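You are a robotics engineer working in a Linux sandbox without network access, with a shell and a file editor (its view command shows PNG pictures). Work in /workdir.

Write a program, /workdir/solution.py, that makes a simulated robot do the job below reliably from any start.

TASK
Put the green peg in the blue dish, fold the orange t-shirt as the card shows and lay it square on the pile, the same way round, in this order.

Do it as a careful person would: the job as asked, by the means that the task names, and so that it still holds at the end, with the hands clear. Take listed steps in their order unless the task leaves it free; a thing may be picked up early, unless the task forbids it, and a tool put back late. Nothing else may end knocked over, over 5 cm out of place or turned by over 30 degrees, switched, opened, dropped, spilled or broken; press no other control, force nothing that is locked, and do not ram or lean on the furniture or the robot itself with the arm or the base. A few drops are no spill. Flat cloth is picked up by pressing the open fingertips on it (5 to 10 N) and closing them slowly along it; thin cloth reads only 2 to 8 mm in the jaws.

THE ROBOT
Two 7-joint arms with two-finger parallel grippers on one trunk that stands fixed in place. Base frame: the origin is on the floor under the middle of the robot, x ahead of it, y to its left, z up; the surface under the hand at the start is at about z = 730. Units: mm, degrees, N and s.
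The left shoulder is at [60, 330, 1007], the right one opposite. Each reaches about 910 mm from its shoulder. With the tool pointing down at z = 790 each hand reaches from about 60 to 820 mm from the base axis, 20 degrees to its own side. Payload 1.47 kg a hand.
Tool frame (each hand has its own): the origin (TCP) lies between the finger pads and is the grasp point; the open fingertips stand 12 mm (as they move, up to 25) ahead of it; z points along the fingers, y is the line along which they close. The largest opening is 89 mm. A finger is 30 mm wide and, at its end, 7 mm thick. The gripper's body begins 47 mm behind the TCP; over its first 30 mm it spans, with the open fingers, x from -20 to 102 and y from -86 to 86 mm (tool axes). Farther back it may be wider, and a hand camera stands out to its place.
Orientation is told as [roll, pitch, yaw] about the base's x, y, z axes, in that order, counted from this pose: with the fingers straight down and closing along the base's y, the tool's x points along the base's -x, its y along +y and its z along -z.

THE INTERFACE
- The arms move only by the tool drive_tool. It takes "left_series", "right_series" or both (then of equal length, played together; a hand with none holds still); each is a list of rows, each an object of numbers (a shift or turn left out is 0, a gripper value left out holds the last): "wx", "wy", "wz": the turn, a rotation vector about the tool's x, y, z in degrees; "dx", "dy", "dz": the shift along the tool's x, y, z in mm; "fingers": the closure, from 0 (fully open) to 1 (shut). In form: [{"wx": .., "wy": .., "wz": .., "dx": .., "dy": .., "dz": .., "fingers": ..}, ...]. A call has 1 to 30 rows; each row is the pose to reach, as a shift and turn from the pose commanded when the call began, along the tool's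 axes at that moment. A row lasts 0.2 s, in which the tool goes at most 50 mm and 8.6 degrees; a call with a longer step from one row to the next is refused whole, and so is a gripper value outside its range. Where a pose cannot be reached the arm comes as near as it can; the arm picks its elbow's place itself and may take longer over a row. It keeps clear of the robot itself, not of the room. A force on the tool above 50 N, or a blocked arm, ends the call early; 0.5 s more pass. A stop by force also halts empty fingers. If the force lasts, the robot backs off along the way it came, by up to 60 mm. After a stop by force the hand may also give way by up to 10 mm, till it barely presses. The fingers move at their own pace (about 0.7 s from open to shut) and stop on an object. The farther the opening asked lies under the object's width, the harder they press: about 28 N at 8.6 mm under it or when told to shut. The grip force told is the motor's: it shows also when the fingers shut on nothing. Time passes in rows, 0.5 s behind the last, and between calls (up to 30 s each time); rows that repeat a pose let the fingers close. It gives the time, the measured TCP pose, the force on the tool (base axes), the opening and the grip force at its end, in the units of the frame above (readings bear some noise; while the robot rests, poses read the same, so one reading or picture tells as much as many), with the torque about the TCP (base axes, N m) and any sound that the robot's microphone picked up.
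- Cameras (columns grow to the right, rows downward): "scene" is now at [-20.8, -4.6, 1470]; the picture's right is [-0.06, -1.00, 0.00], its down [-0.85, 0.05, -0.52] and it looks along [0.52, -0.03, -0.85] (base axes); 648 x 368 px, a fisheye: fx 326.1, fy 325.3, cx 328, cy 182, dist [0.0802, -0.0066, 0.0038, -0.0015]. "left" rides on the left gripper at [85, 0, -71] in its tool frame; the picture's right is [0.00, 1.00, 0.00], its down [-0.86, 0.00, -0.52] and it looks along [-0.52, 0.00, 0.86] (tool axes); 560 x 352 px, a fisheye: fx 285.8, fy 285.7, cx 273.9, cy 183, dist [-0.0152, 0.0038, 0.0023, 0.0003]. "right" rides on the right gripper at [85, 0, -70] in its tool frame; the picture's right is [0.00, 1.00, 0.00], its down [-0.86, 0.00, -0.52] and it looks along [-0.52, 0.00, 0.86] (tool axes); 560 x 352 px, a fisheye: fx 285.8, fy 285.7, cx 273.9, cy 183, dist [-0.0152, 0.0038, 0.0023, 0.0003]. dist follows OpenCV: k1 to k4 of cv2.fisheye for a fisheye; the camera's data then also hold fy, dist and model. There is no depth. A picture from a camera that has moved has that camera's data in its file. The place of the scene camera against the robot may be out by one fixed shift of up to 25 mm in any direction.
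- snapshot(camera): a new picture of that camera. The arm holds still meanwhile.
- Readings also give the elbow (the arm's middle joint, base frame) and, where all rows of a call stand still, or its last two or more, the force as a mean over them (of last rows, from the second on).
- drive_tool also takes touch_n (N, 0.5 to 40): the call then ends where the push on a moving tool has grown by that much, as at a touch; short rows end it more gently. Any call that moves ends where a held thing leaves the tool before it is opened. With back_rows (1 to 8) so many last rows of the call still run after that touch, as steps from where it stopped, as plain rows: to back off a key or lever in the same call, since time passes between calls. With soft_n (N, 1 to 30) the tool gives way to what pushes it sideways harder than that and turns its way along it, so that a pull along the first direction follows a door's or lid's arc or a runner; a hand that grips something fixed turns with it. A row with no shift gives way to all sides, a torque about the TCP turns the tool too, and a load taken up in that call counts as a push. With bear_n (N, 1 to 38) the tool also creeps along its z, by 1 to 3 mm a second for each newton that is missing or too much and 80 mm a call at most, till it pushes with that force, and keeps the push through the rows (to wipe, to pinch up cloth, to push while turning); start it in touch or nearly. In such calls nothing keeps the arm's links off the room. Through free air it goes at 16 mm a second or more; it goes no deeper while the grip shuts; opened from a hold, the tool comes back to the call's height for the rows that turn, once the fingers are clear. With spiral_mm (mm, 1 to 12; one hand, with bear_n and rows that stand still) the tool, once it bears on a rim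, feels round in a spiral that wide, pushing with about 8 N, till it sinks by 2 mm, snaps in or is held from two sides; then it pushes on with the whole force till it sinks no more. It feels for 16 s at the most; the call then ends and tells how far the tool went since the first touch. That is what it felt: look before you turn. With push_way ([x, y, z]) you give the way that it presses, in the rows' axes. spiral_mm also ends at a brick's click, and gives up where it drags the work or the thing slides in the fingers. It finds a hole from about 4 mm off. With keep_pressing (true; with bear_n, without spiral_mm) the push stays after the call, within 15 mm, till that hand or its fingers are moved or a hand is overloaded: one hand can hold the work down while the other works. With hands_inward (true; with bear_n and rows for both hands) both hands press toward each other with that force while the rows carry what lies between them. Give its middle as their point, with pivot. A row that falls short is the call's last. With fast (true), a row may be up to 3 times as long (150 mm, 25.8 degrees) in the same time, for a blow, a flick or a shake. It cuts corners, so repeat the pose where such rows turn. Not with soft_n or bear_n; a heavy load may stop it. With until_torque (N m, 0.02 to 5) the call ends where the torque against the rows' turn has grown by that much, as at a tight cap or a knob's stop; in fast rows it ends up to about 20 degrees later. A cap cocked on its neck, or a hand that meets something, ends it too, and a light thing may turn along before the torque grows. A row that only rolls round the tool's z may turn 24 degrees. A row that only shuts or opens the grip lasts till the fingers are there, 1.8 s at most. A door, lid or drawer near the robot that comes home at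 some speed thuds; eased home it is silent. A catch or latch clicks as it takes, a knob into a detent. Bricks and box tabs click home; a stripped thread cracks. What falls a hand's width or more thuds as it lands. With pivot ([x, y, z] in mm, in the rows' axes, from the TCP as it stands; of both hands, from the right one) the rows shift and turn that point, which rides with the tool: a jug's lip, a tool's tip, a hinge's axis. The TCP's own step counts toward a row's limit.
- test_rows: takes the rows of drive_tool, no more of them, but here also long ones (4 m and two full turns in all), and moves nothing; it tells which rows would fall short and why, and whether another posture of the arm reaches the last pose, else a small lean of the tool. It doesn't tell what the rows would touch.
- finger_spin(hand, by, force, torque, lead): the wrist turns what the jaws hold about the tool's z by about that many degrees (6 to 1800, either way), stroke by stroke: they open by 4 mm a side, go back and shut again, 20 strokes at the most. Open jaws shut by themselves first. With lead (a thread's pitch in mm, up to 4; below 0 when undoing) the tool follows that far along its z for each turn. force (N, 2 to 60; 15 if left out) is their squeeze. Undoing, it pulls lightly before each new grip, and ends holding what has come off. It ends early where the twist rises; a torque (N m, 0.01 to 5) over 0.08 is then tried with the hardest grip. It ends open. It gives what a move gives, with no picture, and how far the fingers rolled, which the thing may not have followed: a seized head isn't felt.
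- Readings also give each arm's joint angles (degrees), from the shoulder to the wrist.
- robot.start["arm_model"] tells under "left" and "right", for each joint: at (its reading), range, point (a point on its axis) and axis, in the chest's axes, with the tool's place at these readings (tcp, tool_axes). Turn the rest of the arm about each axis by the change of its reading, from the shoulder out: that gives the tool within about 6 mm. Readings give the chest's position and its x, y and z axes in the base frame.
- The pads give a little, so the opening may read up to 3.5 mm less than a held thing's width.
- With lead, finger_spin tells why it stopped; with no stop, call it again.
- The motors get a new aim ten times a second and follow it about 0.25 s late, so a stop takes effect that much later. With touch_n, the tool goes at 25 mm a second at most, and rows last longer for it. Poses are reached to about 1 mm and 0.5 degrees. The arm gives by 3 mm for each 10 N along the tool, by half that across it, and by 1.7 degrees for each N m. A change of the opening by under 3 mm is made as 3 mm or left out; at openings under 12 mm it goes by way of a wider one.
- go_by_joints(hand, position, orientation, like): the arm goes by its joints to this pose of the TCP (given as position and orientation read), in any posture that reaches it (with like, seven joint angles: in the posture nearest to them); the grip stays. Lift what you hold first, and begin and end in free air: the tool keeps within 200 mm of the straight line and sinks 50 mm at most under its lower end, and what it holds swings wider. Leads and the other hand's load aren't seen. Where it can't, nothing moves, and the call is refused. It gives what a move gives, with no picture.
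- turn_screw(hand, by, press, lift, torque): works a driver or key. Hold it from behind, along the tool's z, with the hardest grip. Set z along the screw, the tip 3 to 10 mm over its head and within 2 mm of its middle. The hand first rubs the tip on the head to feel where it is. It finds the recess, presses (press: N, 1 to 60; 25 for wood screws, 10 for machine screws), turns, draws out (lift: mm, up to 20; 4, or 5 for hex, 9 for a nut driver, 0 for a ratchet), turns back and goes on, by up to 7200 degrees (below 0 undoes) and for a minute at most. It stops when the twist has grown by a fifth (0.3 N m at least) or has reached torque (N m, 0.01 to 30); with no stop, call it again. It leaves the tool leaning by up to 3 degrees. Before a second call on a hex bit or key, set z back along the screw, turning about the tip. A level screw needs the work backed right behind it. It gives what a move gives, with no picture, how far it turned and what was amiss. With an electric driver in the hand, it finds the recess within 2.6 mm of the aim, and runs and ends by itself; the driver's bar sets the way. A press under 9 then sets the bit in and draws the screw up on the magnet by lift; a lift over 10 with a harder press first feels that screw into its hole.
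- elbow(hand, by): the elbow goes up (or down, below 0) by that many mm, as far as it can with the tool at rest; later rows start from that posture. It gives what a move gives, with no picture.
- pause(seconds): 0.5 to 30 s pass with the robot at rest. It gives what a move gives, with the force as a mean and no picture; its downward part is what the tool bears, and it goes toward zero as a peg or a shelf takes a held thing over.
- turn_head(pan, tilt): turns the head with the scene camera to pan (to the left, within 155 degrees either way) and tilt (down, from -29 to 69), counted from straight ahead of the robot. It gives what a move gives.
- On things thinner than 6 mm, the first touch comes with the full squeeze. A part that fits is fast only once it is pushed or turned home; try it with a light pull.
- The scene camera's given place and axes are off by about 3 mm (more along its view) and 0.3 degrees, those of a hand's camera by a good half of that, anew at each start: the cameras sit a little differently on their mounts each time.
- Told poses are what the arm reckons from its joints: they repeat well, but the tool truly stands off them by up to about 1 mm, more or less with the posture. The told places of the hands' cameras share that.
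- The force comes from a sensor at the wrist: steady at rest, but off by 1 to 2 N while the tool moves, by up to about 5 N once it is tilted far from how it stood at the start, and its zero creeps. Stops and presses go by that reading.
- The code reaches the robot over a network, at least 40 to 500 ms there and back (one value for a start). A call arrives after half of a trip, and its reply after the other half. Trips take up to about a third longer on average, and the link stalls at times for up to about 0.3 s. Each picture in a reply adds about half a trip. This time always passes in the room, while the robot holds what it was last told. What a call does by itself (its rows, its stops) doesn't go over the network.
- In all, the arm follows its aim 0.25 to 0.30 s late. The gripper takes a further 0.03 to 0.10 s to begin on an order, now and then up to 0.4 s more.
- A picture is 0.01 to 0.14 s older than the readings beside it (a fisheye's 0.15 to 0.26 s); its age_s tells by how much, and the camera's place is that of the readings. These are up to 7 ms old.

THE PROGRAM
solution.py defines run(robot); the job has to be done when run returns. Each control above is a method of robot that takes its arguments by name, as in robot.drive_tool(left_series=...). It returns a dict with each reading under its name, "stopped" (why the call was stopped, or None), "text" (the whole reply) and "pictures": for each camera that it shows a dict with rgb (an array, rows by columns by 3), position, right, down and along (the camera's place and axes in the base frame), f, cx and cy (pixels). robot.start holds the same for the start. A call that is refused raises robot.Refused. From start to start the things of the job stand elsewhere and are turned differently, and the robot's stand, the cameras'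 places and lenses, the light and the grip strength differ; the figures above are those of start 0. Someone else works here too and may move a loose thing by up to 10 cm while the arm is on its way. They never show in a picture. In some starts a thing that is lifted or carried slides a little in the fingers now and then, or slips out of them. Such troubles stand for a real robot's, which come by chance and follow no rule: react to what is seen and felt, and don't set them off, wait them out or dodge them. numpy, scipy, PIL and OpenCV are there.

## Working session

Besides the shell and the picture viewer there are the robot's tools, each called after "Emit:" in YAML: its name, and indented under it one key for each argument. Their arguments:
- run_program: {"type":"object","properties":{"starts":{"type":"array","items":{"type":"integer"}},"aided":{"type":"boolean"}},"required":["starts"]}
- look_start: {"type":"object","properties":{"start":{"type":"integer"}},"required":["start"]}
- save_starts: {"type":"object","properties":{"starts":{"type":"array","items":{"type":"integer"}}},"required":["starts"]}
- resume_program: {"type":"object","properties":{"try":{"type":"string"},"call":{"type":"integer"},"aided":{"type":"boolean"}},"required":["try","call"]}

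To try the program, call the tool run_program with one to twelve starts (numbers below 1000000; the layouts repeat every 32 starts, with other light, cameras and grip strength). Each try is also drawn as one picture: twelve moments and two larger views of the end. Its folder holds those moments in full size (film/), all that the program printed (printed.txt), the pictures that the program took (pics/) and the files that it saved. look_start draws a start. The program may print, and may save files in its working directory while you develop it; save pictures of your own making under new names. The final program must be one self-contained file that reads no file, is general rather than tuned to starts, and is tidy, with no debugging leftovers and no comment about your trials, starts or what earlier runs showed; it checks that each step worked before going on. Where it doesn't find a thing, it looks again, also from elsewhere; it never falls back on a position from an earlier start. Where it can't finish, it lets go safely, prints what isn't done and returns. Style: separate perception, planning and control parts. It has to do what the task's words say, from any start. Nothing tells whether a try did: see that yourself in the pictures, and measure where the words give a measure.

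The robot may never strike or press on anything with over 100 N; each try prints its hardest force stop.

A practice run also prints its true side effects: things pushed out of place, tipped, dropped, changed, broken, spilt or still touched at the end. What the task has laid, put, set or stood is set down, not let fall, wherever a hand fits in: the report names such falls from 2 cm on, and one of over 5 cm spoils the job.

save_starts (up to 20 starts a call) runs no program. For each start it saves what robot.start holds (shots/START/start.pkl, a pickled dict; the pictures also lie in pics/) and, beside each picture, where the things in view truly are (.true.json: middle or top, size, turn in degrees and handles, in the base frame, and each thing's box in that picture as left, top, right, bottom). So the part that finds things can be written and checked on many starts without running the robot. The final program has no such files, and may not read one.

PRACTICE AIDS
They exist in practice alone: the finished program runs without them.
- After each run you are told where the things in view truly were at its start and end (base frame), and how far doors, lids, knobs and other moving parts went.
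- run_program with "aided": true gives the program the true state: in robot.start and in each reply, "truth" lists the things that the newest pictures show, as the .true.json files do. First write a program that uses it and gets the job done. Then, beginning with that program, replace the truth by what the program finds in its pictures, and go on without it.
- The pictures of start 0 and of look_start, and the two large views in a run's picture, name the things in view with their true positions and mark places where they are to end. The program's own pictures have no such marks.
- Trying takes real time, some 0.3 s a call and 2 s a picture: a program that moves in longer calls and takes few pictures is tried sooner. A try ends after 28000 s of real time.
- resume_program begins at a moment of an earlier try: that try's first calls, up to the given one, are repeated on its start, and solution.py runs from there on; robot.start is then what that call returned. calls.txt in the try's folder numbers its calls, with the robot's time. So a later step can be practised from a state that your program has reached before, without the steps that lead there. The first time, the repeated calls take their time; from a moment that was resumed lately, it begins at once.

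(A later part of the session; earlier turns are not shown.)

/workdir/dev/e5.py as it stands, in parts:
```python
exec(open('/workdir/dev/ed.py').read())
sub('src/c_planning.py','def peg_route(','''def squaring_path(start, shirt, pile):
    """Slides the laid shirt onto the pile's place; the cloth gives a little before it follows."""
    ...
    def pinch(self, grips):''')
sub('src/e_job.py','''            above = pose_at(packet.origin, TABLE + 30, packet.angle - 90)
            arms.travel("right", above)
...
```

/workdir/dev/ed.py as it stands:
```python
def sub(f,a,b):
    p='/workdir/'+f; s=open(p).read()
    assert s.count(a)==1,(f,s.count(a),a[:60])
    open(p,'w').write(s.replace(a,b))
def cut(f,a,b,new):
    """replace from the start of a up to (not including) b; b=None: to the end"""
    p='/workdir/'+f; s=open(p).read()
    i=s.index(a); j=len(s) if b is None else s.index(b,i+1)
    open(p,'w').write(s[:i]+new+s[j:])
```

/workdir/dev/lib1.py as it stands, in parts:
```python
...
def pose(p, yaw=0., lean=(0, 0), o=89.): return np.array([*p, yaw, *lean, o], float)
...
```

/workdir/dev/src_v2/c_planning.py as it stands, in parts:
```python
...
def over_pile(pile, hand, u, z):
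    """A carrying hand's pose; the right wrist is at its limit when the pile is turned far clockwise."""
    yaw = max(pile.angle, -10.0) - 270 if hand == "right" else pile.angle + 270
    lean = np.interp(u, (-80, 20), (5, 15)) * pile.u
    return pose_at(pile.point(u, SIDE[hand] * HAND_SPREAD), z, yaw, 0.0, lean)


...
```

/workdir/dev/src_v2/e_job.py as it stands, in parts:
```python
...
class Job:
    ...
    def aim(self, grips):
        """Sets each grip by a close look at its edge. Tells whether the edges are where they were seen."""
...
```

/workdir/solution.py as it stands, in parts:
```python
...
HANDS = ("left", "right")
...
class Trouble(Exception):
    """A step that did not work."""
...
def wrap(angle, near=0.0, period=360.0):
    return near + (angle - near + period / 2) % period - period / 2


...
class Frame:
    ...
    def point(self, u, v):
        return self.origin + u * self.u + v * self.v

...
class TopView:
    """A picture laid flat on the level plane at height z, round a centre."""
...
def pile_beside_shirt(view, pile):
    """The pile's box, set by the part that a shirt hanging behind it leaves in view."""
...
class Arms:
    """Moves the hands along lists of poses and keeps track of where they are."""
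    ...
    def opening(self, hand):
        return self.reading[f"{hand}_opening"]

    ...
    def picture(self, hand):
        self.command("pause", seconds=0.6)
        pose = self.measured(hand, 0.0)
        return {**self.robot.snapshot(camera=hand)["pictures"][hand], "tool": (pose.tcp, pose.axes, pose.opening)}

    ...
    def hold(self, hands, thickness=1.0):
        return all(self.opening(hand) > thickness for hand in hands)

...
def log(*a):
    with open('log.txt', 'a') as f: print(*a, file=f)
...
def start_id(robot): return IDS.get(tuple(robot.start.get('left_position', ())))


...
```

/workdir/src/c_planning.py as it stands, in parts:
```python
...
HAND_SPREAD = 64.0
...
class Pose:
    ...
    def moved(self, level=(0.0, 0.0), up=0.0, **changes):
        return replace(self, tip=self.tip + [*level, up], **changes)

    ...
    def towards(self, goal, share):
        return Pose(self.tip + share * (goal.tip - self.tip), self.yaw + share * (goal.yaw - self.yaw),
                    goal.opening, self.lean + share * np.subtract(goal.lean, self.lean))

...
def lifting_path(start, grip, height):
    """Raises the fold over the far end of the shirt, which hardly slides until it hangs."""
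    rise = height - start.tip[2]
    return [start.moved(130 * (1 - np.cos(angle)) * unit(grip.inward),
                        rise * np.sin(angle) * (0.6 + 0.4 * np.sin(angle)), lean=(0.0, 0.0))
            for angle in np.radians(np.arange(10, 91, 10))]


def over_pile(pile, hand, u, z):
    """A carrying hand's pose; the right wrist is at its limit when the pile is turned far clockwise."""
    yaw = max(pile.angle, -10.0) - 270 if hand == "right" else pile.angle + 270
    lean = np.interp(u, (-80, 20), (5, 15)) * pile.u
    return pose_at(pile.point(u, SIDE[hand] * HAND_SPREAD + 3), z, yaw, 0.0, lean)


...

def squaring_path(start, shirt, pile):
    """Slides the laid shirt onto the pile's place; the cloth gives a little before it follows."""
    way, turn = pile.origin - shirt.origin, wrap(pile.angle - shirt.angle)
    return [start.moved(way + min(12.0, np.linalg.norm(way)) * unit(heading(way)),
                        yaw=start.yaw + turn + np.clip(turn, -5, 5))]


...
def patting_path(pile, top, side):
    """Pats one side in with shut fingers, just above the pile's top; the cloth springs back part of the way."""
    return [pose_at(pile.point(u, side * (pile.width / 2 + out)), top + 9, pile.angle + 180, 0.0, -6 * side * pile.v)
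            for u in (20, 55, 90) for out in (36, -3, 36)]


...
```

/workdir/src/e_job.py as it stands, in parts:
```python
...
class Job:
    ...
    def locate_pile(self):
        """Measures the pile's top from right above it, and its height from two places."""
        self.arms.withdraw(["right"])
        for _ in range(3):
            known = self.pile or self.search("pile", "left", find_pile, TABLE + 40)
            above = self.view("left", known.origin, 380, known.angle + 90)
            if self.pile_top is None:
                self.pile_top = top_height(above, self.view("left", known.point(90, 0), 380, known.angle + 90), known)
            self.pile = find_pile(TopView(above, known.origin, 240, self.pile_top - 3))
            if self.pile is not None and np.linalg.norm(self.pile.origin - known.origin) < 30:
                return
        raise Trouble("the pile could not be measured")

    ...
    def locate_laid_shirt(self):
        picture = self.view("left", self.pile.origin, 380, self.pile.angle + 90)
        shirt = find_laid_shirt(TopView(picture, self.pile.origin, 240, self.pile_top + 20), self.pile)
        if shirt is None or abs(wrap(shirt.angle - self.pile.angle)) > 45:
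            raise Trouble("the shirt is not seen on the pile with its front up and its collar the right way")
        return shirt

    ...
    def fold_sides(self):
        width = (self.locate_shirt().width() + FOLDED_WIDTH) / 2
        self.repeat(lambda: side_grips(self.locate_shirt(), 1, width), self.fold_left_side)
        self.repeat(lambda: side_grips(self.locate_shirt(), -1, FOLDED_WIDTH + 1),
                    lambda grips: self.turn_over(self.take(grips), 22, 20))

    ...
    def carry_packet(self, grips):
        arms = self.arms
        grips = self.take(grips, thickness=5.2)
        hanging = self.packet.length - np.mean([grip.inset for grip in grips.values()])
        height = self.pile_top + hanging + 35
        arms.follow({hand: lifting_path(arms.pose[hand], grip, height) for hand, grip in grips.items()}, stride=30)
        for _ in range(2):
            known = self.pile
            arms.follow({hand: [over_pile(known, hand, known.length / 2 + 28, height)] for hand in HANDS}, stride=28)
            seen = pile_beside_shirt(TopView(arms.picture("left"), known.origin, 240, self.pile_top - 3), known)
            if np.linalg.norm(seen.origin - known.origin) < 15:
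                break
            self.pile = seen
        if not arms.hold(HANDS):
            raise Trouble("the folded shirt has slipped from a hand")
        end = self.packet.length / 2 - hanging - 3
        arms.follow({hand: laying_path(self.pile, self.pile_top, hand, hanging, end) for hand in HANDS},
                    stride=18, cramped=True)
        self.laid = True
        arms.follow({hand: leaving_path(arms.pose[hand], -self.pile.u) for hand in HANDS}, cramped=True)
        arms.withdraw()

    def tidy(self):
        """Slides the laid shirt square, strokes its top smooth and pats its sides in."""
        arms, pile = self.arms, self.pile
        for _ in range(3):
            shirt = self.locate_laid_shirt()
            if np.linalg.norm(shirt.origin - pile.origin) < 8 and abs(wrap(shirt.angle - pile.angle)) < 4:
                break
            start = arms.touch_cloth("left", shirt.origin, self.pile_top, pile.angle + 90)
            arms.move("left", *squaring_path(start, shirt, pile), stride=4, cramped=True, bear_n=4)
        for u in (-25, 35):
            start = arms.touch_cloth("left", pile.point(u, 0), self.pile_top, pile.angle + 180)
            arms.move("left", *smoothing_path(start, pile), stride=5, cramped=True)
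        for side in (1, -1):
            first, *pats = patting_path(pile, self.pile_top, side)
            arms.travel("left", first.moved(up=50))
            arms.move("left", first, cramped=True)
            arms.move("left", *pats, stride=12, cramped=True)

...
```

View /workdir/dev/m1.png

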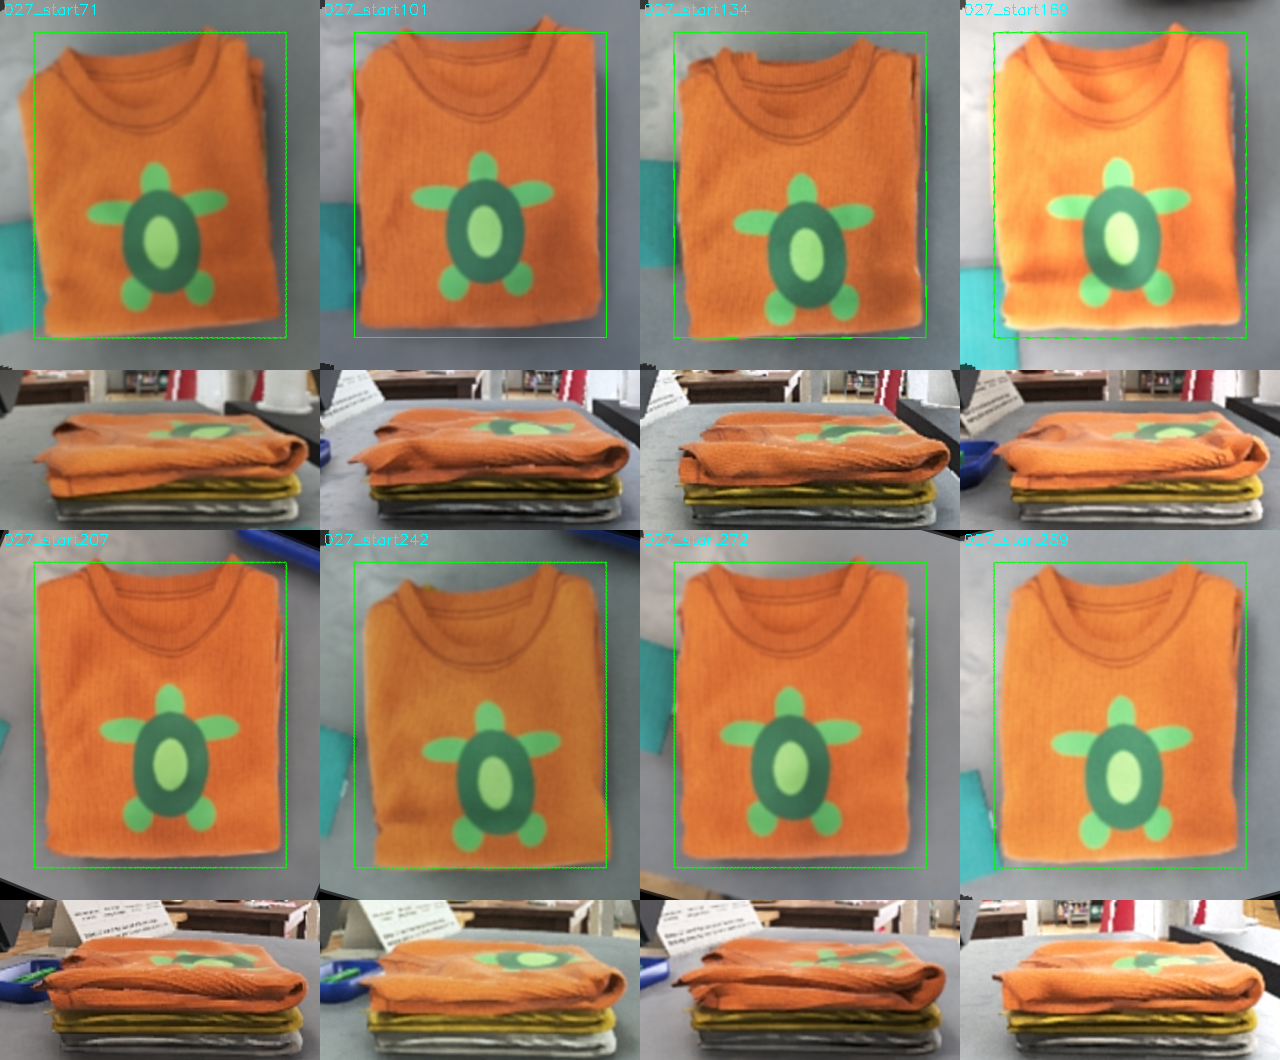

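```bash
cd /workdir && cp -r src dev/src_v4 && cat > dev/e6.py <<'EOF'
exec(open('/workdir/dev/ed.py').read())
sub('src/c_planning.py','SIDE[hand] * HAND_SPREAD + 3)','SIDE[hand] * HAND_SPREAD)')
sub('src/c_planning.py','(36, -3, 36)','(36, 1, 36)')
sub('src/e_job.py','FOLDED_WIDTH + 1)','FOLDED_WIDTH + 3)')
sub('src/e_job.py','''        for _ in range(3):
            shirt = self.locate_laid_shirt()
            if np.linalg.norm(shirt.origin - pile.origin) < 8 and abs(wrap(shirt.angle - pile.angle)) < 4:
                break
''','''        aim = replace(pile, origin=pile.point(-3, 0))
        for _ in range(3):
            shirt = self.locate_laid_shirt()
            if np.linalg.norm(shirt.origin - aim.origin) < 6 and abs(wrap(shirt.angle - aim.angle)) < 2.5:
                break
''')
sub('src/e_job.py','squaring_path(start, shirt, pile)','squaring_path(start, shirt, aim)')
cut('src/e_job.py','        arms.follow({hand: lifting_path(','        end = self.packet.length','''        lifts = {hand: [arms.pose[hand], *lifting_path(arms.pose[hand], grip, height)] for hand, grip in grips.items()}
        try:
            arms.follow(lifts, stride=30)
            self.hang_behind_pile(height)
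        except Trouble:
            arms.follow({hand: way_back(path, arms.pose[hand]) for hand, path in lifts.items()}, stride=25)
            raise
''')
sub('src/e_job.py','    def tidy(self):','''    def hang_behind_pile(self, height):
        """Brings the hanging shirt behind the pile, and follows the pile if that has been moved."""
        arms = self.arms
        for _ in range(2):
            known = self.pile
            arms.follow({hand: [over_pile(known, hand, known.length / 2 + 28, height)] for hand in HANDS}, stride=28)
            seen = pile_beside_shirt(TopView(arms.picture("left"), known.origin, 240, self.pile_top - 3), known)
            if np.linalg.norm(seen.origin - known.origin) < 15:
                break
            self.pile = seen
        if not arms.hold(HANDS):
            raise Trouble("the folded shirt has slipped from a hand")

    def tidy(self):''')
sub('src/e_job.py','- hanging - 3\n','- hanging - 5\n')
sub('src/c_planning.py','def over_pile(','''def way_back(lift, pose):
    """The lift in reverse, from the height that the hand has come to."""
    return [lift[0], *(step for step in lift[1:] if step.tip[2] < pose.tip[2] + 10)][::-1]


def over_pile(''')
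EOF
python3 dev/e6.py
cat dev/x1.py > dev/x12.py; cat >> dev/x12.py <<'EOF'

# ---- injections
import inspect
def stack(): return [f.function for f in inspect.stack()[1:12]]
def slip(where, nth, hands, share):
    follow0 = Arms.follow; count = [0]
    def follow(self, paths, stride=45.0, cramped=False, **o):
        st = stack()
        if where in st[1:4] and 'take' not in st and 'free_hands' not in st and 'withdraw' not in st and all(self.opening(h) > 1 and self.pose[h].opening == 0 and list(paths[h])[-1].opening == 0 for h in hands if h in paths):
            count[0] += 1
            if count[0] == nth:
                n = len(list(paths.values())[0]); k = max(1, round(share * n))
                part = {h: list(p)[:k] for h, p in paths.items()}
                if where == 'carry_peg': part = {'left': [paths['left'][0], paths['left'][0].towards(paths['left'][1], share)]}
                follow0(self, part, stride, cramped)
                follow0(self, {h: [replace(self.pose[h], opening=40.)] * 4 for h in hands}, cramped=True)
                follow0(self, {h: [replace(self.pose[h], opening=0.)] * 2 for h in hands}, cramped=True)
                log('INJECTED slip', where, hands); self.robot.snapshot(camera='scene')
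                raise Trouble('injected slip')
        return follow0(self, paths, stride, cramped, **o)
    Arms.follow = follow
def lie(name, nth, shift, post=None):
    f = getattr(Job, name); count = [0]
    def g(self, *a, **k):
        r = f(self, *a, **k); count[0] += 1
        if count[0] == nth:
            log('INJECTED lie', name, shift)
            if r is not None: r = replace(r, origin=r.origin + shift)
            if post: setattr(self, post, r if r is not None else replace(getattr(self, post), origin=getattr(self, post).origin + shift))
        return r
    setattr(Job, name, g)
run1 = run
def run(robot):
    s = start_id(robot)
    if s == 32:
        lie('search', 3, (60, -70)); lie('dish_without_peg', 1, (-10, 70), 'dish'); lie('locate_shirt', 2, (-30, -50), 'shirt'); lie('locate_pile', 2, (40, -60), 'pile')
    if s == 34: slip('carry_peg', 1, ['left'], 0.4); slip('carry_packet', 1, ['right'], 1.0)
    if s == 35: slip('turn_over', 1, ['right'], 0.5)
    if s == 37: slip('turn_over', 1, ['left'], 0.4)
    if s == 38: slip('turn_over', 2, ['right'], 0.55)
    if s == 40: slip('turn_over', 3, ['left'], 0.5)
    if s == 41: slip('turn_over', 3, ['left', 'right'], 0.3); slip('carry_packet', 1, ['left', 'right'], 0.3)
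    run1(robot)
EOF
python3 dev/build.py dev/x12.py; grep -o "^IDS.*" solution.py | tr ',' '\n' | grep -c ":"; grep -o "^IDS.*" solution.py | grep -o "): [0-9]*" | tr -d '):\n'
```

```text
1155 lines
20
 0 1 2 3 4 5 6 7 8 9 10 11 12 13 14 15 16 17 18 19
```

```bash
cd /workdir && ls && ls dev src && cat dev/x12.py && cat dev/devtools.py && wc -l src/*
```

```text
dev
pics
runs
shots
solution.py
src
start0
dev:
build.py
c.py
caps.py
devtools.py
e1.py
e2.py
e3.py
e4.py
e5.py
e6.py
ed.py
f.py
k.sh
kin.py
l.sh
lib0.py
lib1.py
m1.png
m2.png
mont.py
off.py
q.py
s.py
src_v1
src_v2
src_v3
src_v4
t10.py
t11.py
t2.py
t3.py
t4.py
t5.py
t6.py
t7.py
t8.py
t9.py
tm.py
tp.py
tv.py
v.py
x1.py
x10.py
x11.py
x12.py
x2.py
x3.py
x4.py
x5.py
x6.py
x7.py
x8.py
x9.py

src:
a_head.py
b_perception.py
c_planning.py
d_control.py
e_job.py
f_run.py


def real_run(robot):
    global job; job = Job(robot)
    steps = [("the peg in the dish", job.put_peg_in_dish),
             ("the shirt's sides folded in", job.fold_sides),
             ("the shirt folded in half", job.fold_in_half),
             ("the shirt turned round", job.turn_round),
             ("the shirt laid on the pile", job.lay_on_pile),
             ("the shirt smoothed and squared", job.tidy),
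             ("a neat result", job.check_result)]
    for index, (_, step) in enumerate(steps):
        try:
            log('=====', step.__name__); step()
        except Trouble as trouble:
            log('TROUBLE', trouble)
            with suppress(Trouble):
                job.arms.free_hands()
            print(f"Stopped: {trouble}. Not done: {', '.join(name for name, _ in steps[index:])}.")
            return
    print("Done: the peg is in the dish and the folded shirt lies on the pile.")

_init = Trouble.__init__
def _logged(self, *a): log('RAISED', *a); _init(self, *a)
Trouble.__init__ = _logged
def run(robot):
    P = Proxy(robot); P.watch = ('turn_over', 'carry_packet')
    log({k: (v.get('centre') or v.get('top'), v.get('yaw')) for k, v in P.truth.items() if 'teal' not in k})
    real_run(P)
    if job.laid:
        job.view('left', job.pile.origin, 380, job.pile.angle + 90)
        job.arms.travel('left', pose_at(job.pile.point(0, 250), 850, 270 + job.pile.angle, lean=-40 * job.pile.v)); P.snapshot(camera='left')

# ---- injections
import inspect
def stack(): return [f.function for f in inspect.stack()[1:12]]
def slip(where, nth, hands, share):
    follow0 = Arms.follow; count = [0]
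    def follow(self, paths, stride=45.0, cramped=False, **o):
        st = stack()
        if where in st[1:4] and 'take' not in st and 'free_hands' not in st and 'withdraw' not in st and all(self.opening(h) > 1 and self.pose[h].opening == 0 and list(paths[h])[-1].opening == 0 for h in hands if h in paths):
            count[0] += 1
            if count[0] == nth:
                n = len(list(paths.values())[0]); k = max(1, round(share * n))
                part = {h: list(p)[:k] for h, p in paths.items()}
                if where == 'carry_peg': part = {'left': [paths['left'][0], paths['left'][0].towards(paths['left'][1], share)]}
                follow0(self, part, stride, cramped)
                follow0(self, {h: [replace(self.pose[h], opening=40.)] * 4 for h in hands}, cramped=True)
                follow0(self, {h: [replace(self.pose[h], opening=0.)] * 2 for h in hands}, cramped=True)
                log('INJECTED slip', where, hands); self.robot.snapshot(camera='scene')
                raise Trouble('injected slip')
        return follow0(self, paths, stride, cramped, **o)
    Arms.follow = follow
def lie(name, nth, shift, post=None):
    f = getattr(Job, name); count = [0]
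    def g(self, *a, **k):
        r = f(self, *a, **k); count[0] += 1
        if count[0] == nth:
            log('INJECTED lie', name, shift)
            if r is not None: r = replace(r, origin=r.origin + shift)
            if post: setattr(self, post, r if r is not None else replace(getattr(self, post), origin=getattr(self, post).origin + shift))
        return r
    setattr(Job, name, g)
run1 = run
def run(robot):
    s = start_id(robot)
    if s == 32:
        lie('search', 3, (60, -70)); lie('dish_without_peg', 1, (-10, 70), 'dish'); lie('locate_shirt', 2, (-30, -50), 'shirt'); lie('locate_pile', 2, (40, -60), 'pile')
    if s == 34: slip('carry_peg', 1, ['left'], 0.4); slip('carry_packet', 1, ['right'], 1.0)
    if s == 35: slip('turn_over', 1, ['right'], 0.5)
    if s == 37: slip('turn_over', 1, ['left'], 0.4)
    if s == 38: slip('turn_over', 2, ['right'], 0.55)
    if s == 40: slip('turn_over', 3, ['left'], 0.5)
    if s == 41: slip('turn_over', 3, ['left', 'right'], 0.3); slip('carry_packet', 1, ['left', 'right'], 0.3)
    run1(robot)


# ======================= DEV =======================
import time, json
T0 = time.time()
IDS = __IDS__
MODEL = __MODEL__
def log(*a):
    with open('log.txt', 'a') as f: print(*a, file=f)
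def rnd(x, n=0): return np.round(np.asarray(x, float), n).tolist() if n else np.round(np.asarray(x, float)).astype(int).tolist()
class Proxy:
    def __init__(s, robot):
        s.r = robot; s.Refused = robot.Refused; s.start = dict(robot.start); s.n = 0; s.watch = (); s.truth = {}; s.shown = None
        if 'arm_model' not in s.start: s.start.update({k: v for k, v in MODEL.items() if k not in s.start})
        if 'left_position' not in s.start: s.start.update(robot.pause(seconds=0.5)); s.start.update({k: v for k, v in MODEL.items() if k not in s.start})
        s.note(robot.start)
    def note(s, r):
        for t in r.get('truth') or []:
            if t['name'] != 'folded t-shirt' or t['centre'][2] > 750: s.truth[t['name']] = t
    def __getattr__(s, name):
        def call(**kw):
            import inspect
            who = [f.function for f in inspect.stack()[1:9] if f.function not in ('follow', 'move', 'run', '<module>', 'wrapped', 'command', '<lambda>', '<dictcomp>', 'repeat', 'dev_step')][:2]
            try: r = getattr(s.r, name)(**kw)
            except s.Refused as e: log('REFUSED', name, who, str(e)[:400]); raise
            s.n += 1; s.note(r)
            if name == 'pause': return r
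            if name == 'snapshot':
                t = s.truth.get('orange t-shirt'); d = t and ' '.join(f'{k[:4]}{rnd(v, 2 if k == "lies_open" else 0)}'.replace(', ', ',') for k, v in t.items() if k not in ('name', 'box', 'corners'))
                log(f'{s.n} snap', kw['camera'], d if d != s.shown else ''); s.shown = d
                return r
            hands = [h for h in HANDS if h + '_series' in kw or kw.get('hand') == h]
            odd = [l[:90] for l in r['text'].split('\n') if ': [' not in l and 'stops so far' not in l and not l.split(':')[0].endswith(('time', 'opening', 'force'))]
            def hs(h):
                Q = Rotation.from_euler('xyz', r[h + '_orientation'], degrees=True).as_matrix() @ TOOL_DOWN
                return f"| {h[0].upper()} {rnd(r[h + '_position'] + 25 * Q[:, 2], 1)} ln{rnd(np.degrees(np.arcsin(Q[:2, 2])))} F{rnd(r[h + '_ft_force'])} o{r[h + '_opening']} g{r[h + '_gripper_force']:.0f} J{rnd(r[h + '_joint angles'])}".replace(', ', ',')
            log(f"{s.n} {'/'.join(who)}{'*' if name != 'drive_tool' else ''} t={r['time']} w={time.time() - T0:.0f}", *map(hs, hands), *odd)
            if s.watch and name == 'drive_tool' and who[0] in s.watch: s.snapshot(camera='scene')
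            return r
        return call
def show(x):
    if isinstance(x, Shirt):
        sl = lambda s, a, b: edge_line(x.outline, a * x.length, b * x.length, s)
        try: return f"Shirt {rnd(x.origin,1)} a{x.angle:.1f} L{x.length:.0f} left{rnd(np.polyval(sl(1,.06,.5),[20,220]))}..{rnd(np.polyval(sl(1,.5,.9),[240,400]))} right{rnd(np.polyval(sl(-1,.06,.5),[20,220]))}..{rnd(np.polyval(sl(-1,.5,.9),[240,400]))} tips{rnd(x.sleeve_tip(1))}{rnd(x.sleeve_tip(-1))} sh{x.shoulder():.0f}"
        except Exception as e: return f'Shirt {rnd(x.origin,1)} {e}'
    if isinstance(x, dict): return ' '.join(f'{h[0]}:d{g.depth:.0f},o{g.opening:.0f}' for h, g in x.items())
    if isinstance(x, Box): return f"Box {rnd(x.origin,1)} a{x.angle:.1f} {x.length:.0f}x{x.width:.0f}"
    if isinstance(x, Frame): return f"Frame {rnd(x.origin,1)} a{x.angle:.1f}"
    if isinstance(x, np.ndarray): return str(rnd(x, 1)) if x.size < 9 else f'array{x.shape}'
    return str(x)
def trace(*names):
    for name in names:
        def make(f, name):
            def wrapped(*a, **k):
                r = f(*a, **k); log('   >', name, show(r), ('from ' + show(a[2])) if name == 'find_edge' else ''); return r
            return wrapped
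        globals()[name] = make(globals()[name], name)
trace('find_peg', 'find_dish', 'find_pile', 'top_height', 'measure_shirt', 'find_edge', 'dish_is_at', 'squared_box', 'pile_beside_shirt', 'find_laid_shirt', 'set_on_edges')
def start_id(robot): return IDS.get(tuple(robot.start.get('left_position', ())))
   79 src/a_head.py
  281 src/b_perception.py
  248 src/c_planning.py
  132 src/d_control.py
  280 src/e_job.py
   20 src/f_run.py
 1040 total
```

```bash
cd /workdir && cat src/a_head.py src/b_perception.py
```

```text
"""Puts the green peg in the blue dish, folds the orange t-shirt and lays it on the pile.

The shirt lies on its front. As the card shows, its sides and sleeves are folded in and
it is folded in half. It is then drawn round on the table, lifted by that fold with both
hands and laid on the pile with its front and collar up. Units: mm, degrees, N; base frame.
"""
from contextlib import suppress
from dataclasses import dataclass, replace
from itertools import permutations

import cv2
import numpy as np
from scipy import ndimage
from scipy.spatial.transform import Rotation

TABLE = 730.0
DISH_RIM = TABLE + 25
FOLDED_WIDTH, FOLDED_LENGTH = 180.0, 220.0
NEAT_WITHIN = 25.0

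HANDS = ("left", "right")
SIDE = {"left": 1.0, "right": -1.0}
FULL_OPENING = 89.0
TIP_AHEAD = 25.0
TOOL_DOWN = np.diag([-1.0, 1.0, -1.0])
CAMERA_FROM_TIP = np.array([85.0, 0.0, -96.0])
SAFE_HEIGHT = TABLE + 200


class Trouble(Exception):
    """A step that did not work."""


def unit(angle):
    return np.array([np.cos(np.radians(angle)), np.sin(np.radians(angle))])


def heading(vector):
    return float(np.degrees(np.arctan2(vector[1], vector[0])))


def wrap(angle, near=0.0, period=360.0):
    return near + (angle - near + period / 2) % period - period / 2


@dataclass(frozen=True)
class Frame:
    """Axes on the table: u runs along the angle, v to the left of it."""
    origin: np.ndarray
    angle: float

    @property
    def u(self):
        return unit(self.angle)

    @property
    def v(self):
        return unit(self.angle + 90)

    def point(self, u, v):
        return self.origin + u * self.u + v * self.v

    def local(self, points):
        return (np.asarray(points) - self.origin) @ np.array([self.u, self.v]).T


@dataclass(frozen=True)
class Box(Frame):
    """A rectangle about the origin, with its length along u."""
    length: float
    width: float

    def inset(self, points):
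        """How far the points lie inside the nearest edge."""
        return np.min([self.length / 2, self.width / 2] - np.abs(self.local(points)), axis=-1)

    def corners(self):
        return np.array([self.point(a * self.length / 2, b * self.width / 2)
                         for a in (-1, 1) for b in (-1, 1)])


# ---------------------------------------------------------------- perception

def project(picture, points):
    """Pixels of base-frame points in a fisheye picture."""
    rays = np.asarray(points, float) - picture["position"]
    x, y, z = (rays @ np.asarray(picture[axis]) for axis in ("right", "down", "along"))
    radius = np.hypot(x, y)
    angle = np.arctan2(radius, z)
    bent = angle * np.polyval([*picture["dist"][::-1], 1.0], angle ** 2)
    scale = np.where(angle < 1.3, bent, 10.0) / np.maximum(radius, 1e-9)
    return np.stack([picture["cx"] + picture["f"] * x * scale,
                     picture["cy"] + picture["fy"] * y * scale], axis=-1)


def clear_pixels(picture):
    """The pixels that show the room and not the camera's own fingers."""
    clear = np.ones(picture["rgb"].shape[:2], np.uint8)
    clear[picture["rgb"].max(axis=2) < 6] = 0
    if "tool" in picture:
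        position, axes, opening = picture["tool"]
        gap, tip = opening / 2, TIP_AHEAD + 1 - 12 * (opening / FULL_OPENING) ** 3
        pad = [(gap - 2, tip), (gap + 10, tip), (gap - 2, tip - 50), (gap + 18, tip - 50)]
        link = [(gap - 2, tip - 38), (gap + 24, tip - 38), (gap - 8, -50), (gap + 48, -50)]
        for side in (-1, 1):
            for part in (pad, link):
                solid = np.array([(x, side * y, z) for x in (-18, 18) for y, z in part])
                pixels = project(picture, position + solid @ axes.T)
                cv2.fillConvexPoly(clear, cv2.convexHull(np.int32(pixels)), 0)
    return clear


class TopView:
    """A picture laid flat on the level plane at height z, round a centre."""

    def __init__(self, picture, centre, reach, z, cell=1.0):
        steps = np.arange(-reach, reach + cell, cell)
        self.centre, self.cell = np.array(centre), cell
        self.xy = np.stack(np.meshgrid(centre[0] + steps, centre[1] + steps, indexing="ij"), axis=-1)
        pixels = np.float32(project(picture, np.dstack([self.xy, np.full(self.xy.shape[:2], z)])))
        smooth = cv2.GaussianBlur(np.float32(picture["rgb"]), (0, 0), 0.6)
        self.rgb = cv2.remap(smooth, pixels, None, cv2.INTER_LINEAR)
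        self.seen = cv2.remap(clear_pixels(picture), pixels, None, cv2.INTER_NEAREST) > 0
        self.seen &= np.pad(np.ones((len(steps) - 6,) * 2, bool), 3)
        self.hue, self.saturation, self.value = cv2.split(cv2.cvtColor(self.rgb / 255, cv2.COLOR_RGB2HSV))

    def coloured(self, low, high, saturation):
        return (self.seen & ((self.hue - low) % 360 <= (high - low) % 360)
                & (self.saturation > saturation) & (self.value > 0.08))

    def warm(self):
        """Orange or yellow; glare makes the one look like the other."""
        return self.coloured(5, 68, 0.36)

    def green(self):
        return self.coloured(85, 150, 0.24)

    def blue(self):
        return self.coloured(205, 255, 0.34)

    def blobs(self, mask, smallest, largest, close=3.0):
        """The mask's pieces with holes filled, largest first, within these areas (mm2)."""
        size = 2 * max(1, round(close / self.cell)) + 1
        mask = cv2.morphologyEx(np.uint8(mask), cv2.MORPH_CLOSE, np.ones((size, size), np.uint8))
        mask = cv2.morphologyEx(mask, cv2.MORPH_OPEN, np.ones((3, 3), np.uint8))
        labels, _ = ndimage.label(ndimage.binary_fill_holes(mask))
        areas = np.bincount(labels.ravel())[1:] * self.cell ** 2
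        return [labels == k + 1 for k in np.argsort(-areas) if smallest <= areas[k] <= largest]

    def outline(self, blob):
        return self.xy[blob & ~ndimage.binary_erosion(blob)]

    def hidden_share(self, blob):
        """The share of a blob's rim that borders on what the picture doesn't show."""
        rim = ndimage.binary_dilation(blob, iterations=3) & ~blob
        return 1 - self.seen[rim].mean()


def enclosing_box(points):
    """The smallest rectangle round the points, its length being the longer side."""
    centre, (a, b), angle = cv2.minAreaRect(np.float32(points))
    return Box(np.array(centre), wrap(angle if a >= b else angle + 90, period=180), max(a, b), min(a, b))


def middle_of(points):
    return (points.min(axis=0) + points.max(axis=0)) / 2


def edge_line(points, low, high, side):
    """Slope and offset of the second coordinate's outer limit, between low and high of the first."""
    points = points[(points[:, 0] >= low) & (points[:, 0] <= high)]
    bins = np.int32((points[:, 0] - low) / 4)
    limit = np.array([points[bins == k][np.argmax(side * points[bins == k, 1])] for k in np.unique(bins)])
    if len(limit) < 5:
        raise Trouble("an edge of the cloth is not in view")
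    weights = np.ones(len(limit))
    for _ in range(6):
        line = np.polyfit(limit[:, 0], limit[:, 1], 1, w=weights)
        weights = 1 / np.hypot(1.5, limit[:, 1] - np.polyval(line, limit[:, 0]))
    return line


def squared_box(outline, angle):
    """The rectangle of a folded garment, set by its two long sides, near the given angle."""
    frame = Frame(outline.mean(axis=0), angle)
    for _ in range(3):
        local = frame.local(outline)
        start, end = local[:, 0].min(), local[:, 0].max()
        trim = 0.14 * (end - start)
        left, right = (edge_line(local, start + trim, end - trim, side) for side in (1, -1))
        middle, axis = (start + end) / 2, (left + right) / 2
        frame = Frame(frame.point(middle, np.polyval(axis, middle)), frame.angle + np.degrees(np.arctan(axis[0])))
    return Box(frame.origin, frame.angle, end - start, np.polyval(left - right, middle))


def search_view(picture, z):
    return TopView(picture, (500.0, 0.0), 620, z, cell=2.0)


def find_peg(view, pile):
    """The peg's box; the green print on the pile is told from it by its shape and place."""
    found = []
    for blob in view.blobs(view.green(), 450, 3200):
        points = view.xy[blob]
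        box = enclosing_box(points)
        on_pile = pile.inset(box.origin) > 0
        if 62 < box.length < 115 and 13 < box.width < 44 and view.hidden_share(blob) < 0.15:
            axis = np.linalg.eigh(np.cov(points.T))[1][:, 1]
            frame = Frame(points.mean(axis=0), wrap(heading(axis), period=180))
            along = frame.local(points)[:, 0]
            centre = frame.point((along.min() + along.max()) / 2, 0)
            found.append((on_pile, abs(box.length - 84), Box(centre, frame.angle, box.length, box.width)))
    return min(found, key=lambda entry: entry[:2])[2] if found else None


def find_dish(view):
    for blob in view.blobs(view.blue(), 6000, 24000, close=6):
        box = enclosing_box(view.xy[blob])
        if box.length < 190 and box.width > 70 and view.hidden_share(blob) < 0.1:
            return box
    return None


def dish_is_at(view, dish):
    """Whether the part of the dish that is in view lies where the box says."""
    open_view = view.seen & ~ndimage.binary_dilation(view.green(), iterations=4)
    inset, blue = dish.inset(view.xy), view.blue()
    inner, ring = open_view & (inset > 6) & (inset < 20), open_view & (inset < -14) & (inset > -28)
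    return inner.sum() > 500 and blue[inner].mean() > 0.7 and blue[ring].mean() < 0.06


def find_folded(view, mask):
    """The box of the folded shirt nearest to the middle of the view, with u towards its collar."""
    area, found = FOLDED_WIDTH * FOLDED_LENGTH, []
    for blob in view.blobs(mask, 0.6 * area, 1.6 * area):
        outline = view.outline(blob)
        rough = enclosing_box(outline)
        if rough.length < 1.3 * FOLDED_LENGTH and view.hidden_share(blob) < 0.1:
            found.append(collar_ahead(squared_box(outline, rough.angle), outline))
    return min(found, key=lambda box: np.linalg.norm(box.origin - view.centre), default=None)


def find_pile(view):
    """The pile's top shirt is the yellowest warm thing of some size, whatever the light makes of it."""
    hues = np.sort(view.hue[view.warm()])[::-1][:int(FOLDED_WIDTH * FOLDED_LENGTH / 3 / view.cell ** 2)]
    return find_folded(view, view.warm() & (view.hue > max(30, hues[-1] - 12))) if len(hues) else None


def find_laid_shirt(view, pile):
    """The shirt on top of the pile, if the print on its front shows."""
    inner = pile.inset(view.xy) > 30
    if view.green()[inner].mean() < 0.03 or view.warm()[inner].mean() < 0.5:
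        return None
    return find_folded(view, view.warm() & (view.hue < np.median(view.hue[inner & view.warm()]) + 11))


def pile_beside_shirt(view, pile):
    """The pile's box, set by the part that a shirt hanging behind it leaves in view."""
    ahead = pile.local(view.xy)[..., 0] < pile.length / 2 - 45
    for blob in view.blobs(view.warm() & ahead, 50 * FOLDED_WIDTH, FOLDED_LENGTH * FOLDED_WIDTH * 1.6):
        part = squared_box(view.outline(blob), pile.angle)
        if abs(part.width - pile.width) < 12:
            return replace(pile, origin=part.point((pile.length - part.length) / 2, 0), angle=part.angle)
    return pile


def collar_ahead(box, outline):
    """Turns a folded shirt's box so that u points to the end with the neck's hollow."""
    local = box.local(outline)
    middle = local[np.abs(local[:, 1]) < 0.08 * box.width, 0]
    return box if middle.max() < -middle.min() else replace(box, angle=wrap(box.angle + 180))


def top_height(first, second, box):
    """The height at which two pictures from different places agree on the top of the box."""
    heights = np.arange(TABLE + 10, TABLE + 130, 2.0)
    scores = []
    for z in heights:
        views = [TopView(picture, box.origin, 130, z, cell=2.0) for picture in (first, second)]
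        shared = views[0].seen & views[1].seen & (box.inset(views[0].xy) > 22)
        tints = [(view.rgb[..., 0] / (view.rgb.sum(axis=2) + 1))[shared] for view in views]
        scores.append(np.corrcoef(*tints)[0, 1] if shared.sum() > 500 else -1.0)
    if max(scores) < 0.6:
        raise Trouble("the height of the pile can't be made out")
    return float(heights[int(np.argmax(scores))])


def cloth_blob(view, pile, smallest):
    """The warm piece beside the pile that is deepest in colour: wood and tiles are paler than the shirt."""
    blobs = view.blobs(view.warm() & (pile.inset(view.xy) < -12), smallest, 260000)
    depths = [np.median(view.saturation[blob]) for blob in blobs]
    return blobs[int(np.argmax(depths))] if max(depths, default=0) > 0.48 else None


def find_cloth(view, pile, hidden=0.35):
    """What the picture shows of the outline of the shirt on the table, unless more than that share is hidden."""
    blob = cloth_blob(view, pile, 0.5 * FOLDED_WIDTH * FOLDED_LENGTH)
    if blob is None or view.hidden_share(blob) > hidden:
        return None
    return view.xy[blob & ~ndimage.binary_erosion(blob) & ndimage.binary_erosion(view.seen, iterations=3)]


def find_edge(picture, pile, place, inward):
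    """The point of the cloth's edge that a finger coming inward at this place meets first."""
    view, frame = TopView(picture, place, 60, TABLE + 3), Frame(place, inward)
    blob = cloth_blob(view, pile, 500)
    if blob is None:
        return None
    local = frame.local(view.xy[blob])
    local = local[np.abs(local[:, 1]) < 10]
    return frame.point(np.percentile(local[:, 0], 0.5), 0) if len(local) > 100 else None


@dataclass(frozen=True)
class Shirt(Frame):
    """The shirt on the table: origin in the middle of the hem, u towards the collar."""
    length: float
    outline: np.ndarray

    def side_line(self, side):
        """The side below the sleeve, or all of it once the sleeve is folded in."""
        lower, whole = (edge_line(self.outline, 0.04 * self.length, end * self.length, side) for end in (0.48, 0.9))
        u, v = self.sleeve_tip(side)
        return lower if side * (v - np.polyval(lower, u)) > 25 else whole

    def side_at(self, side, u):
        return float(np.polyval(self.side_line(side), u))

    def direction(self, *sides):
        """The mean direction of these sides."""
        return self.angle + np.degrees(np.mean([self.side_line(side)[0] for side in sides]))

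    def width(self):
        return self.side_at(1, self.length / 4) - self.side_at(-1, self.length / 4)

    def sleeve_tip(self, side):
        upper = self.outline[self.outline[:, 0] > self.length / 2]
        reach = side * upper[:, 1]
        return np.array([upper[reach > reach.max() - 3, 0].mean(), side * reach.max()])

    def shoulder(self):
        """How far the shoulders reach along u, beside the collar."""
        out = np.abs(self.outline[:, 1])
        ends = [self.outline[(out > 72) & (out < 84) & (side * self.outline[:, 1] > 0), 0] for side in (1, -1)]
        return float(np.mean([end.max() for end in ends if len(end)]))


def measure_shirt(outline, angle):
    """Sets the shirt's frame by the lower part of its two sides and by its hem."""
    frame = Frame(outline.mean(axis=0), angle)
    for _ in range(3):
        local = frame.local(outline)
        start, end = local[:, 0].min(), local[:, 0].max()
        left, right = (edge_line(local, start + 25, (start + end) / 2 - 10, side) for side in (1, -1))
        axis = (left + right) / 2
        hem = edge_line(local[:, ::-1], np.polyval(right, start) + 15, np.polyval(left, start) - 15, -1)
        v = np.polyval(axis, start)
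        frame = Frame(frame.point(np.polyval(hem, v), v), frame.angle + np.degrees(np.arctan(axis[0])))
    local = frame.local(outline)
    return Shirt(frame.origin, frame.angle, float(local[:, 0].max()), local)
```

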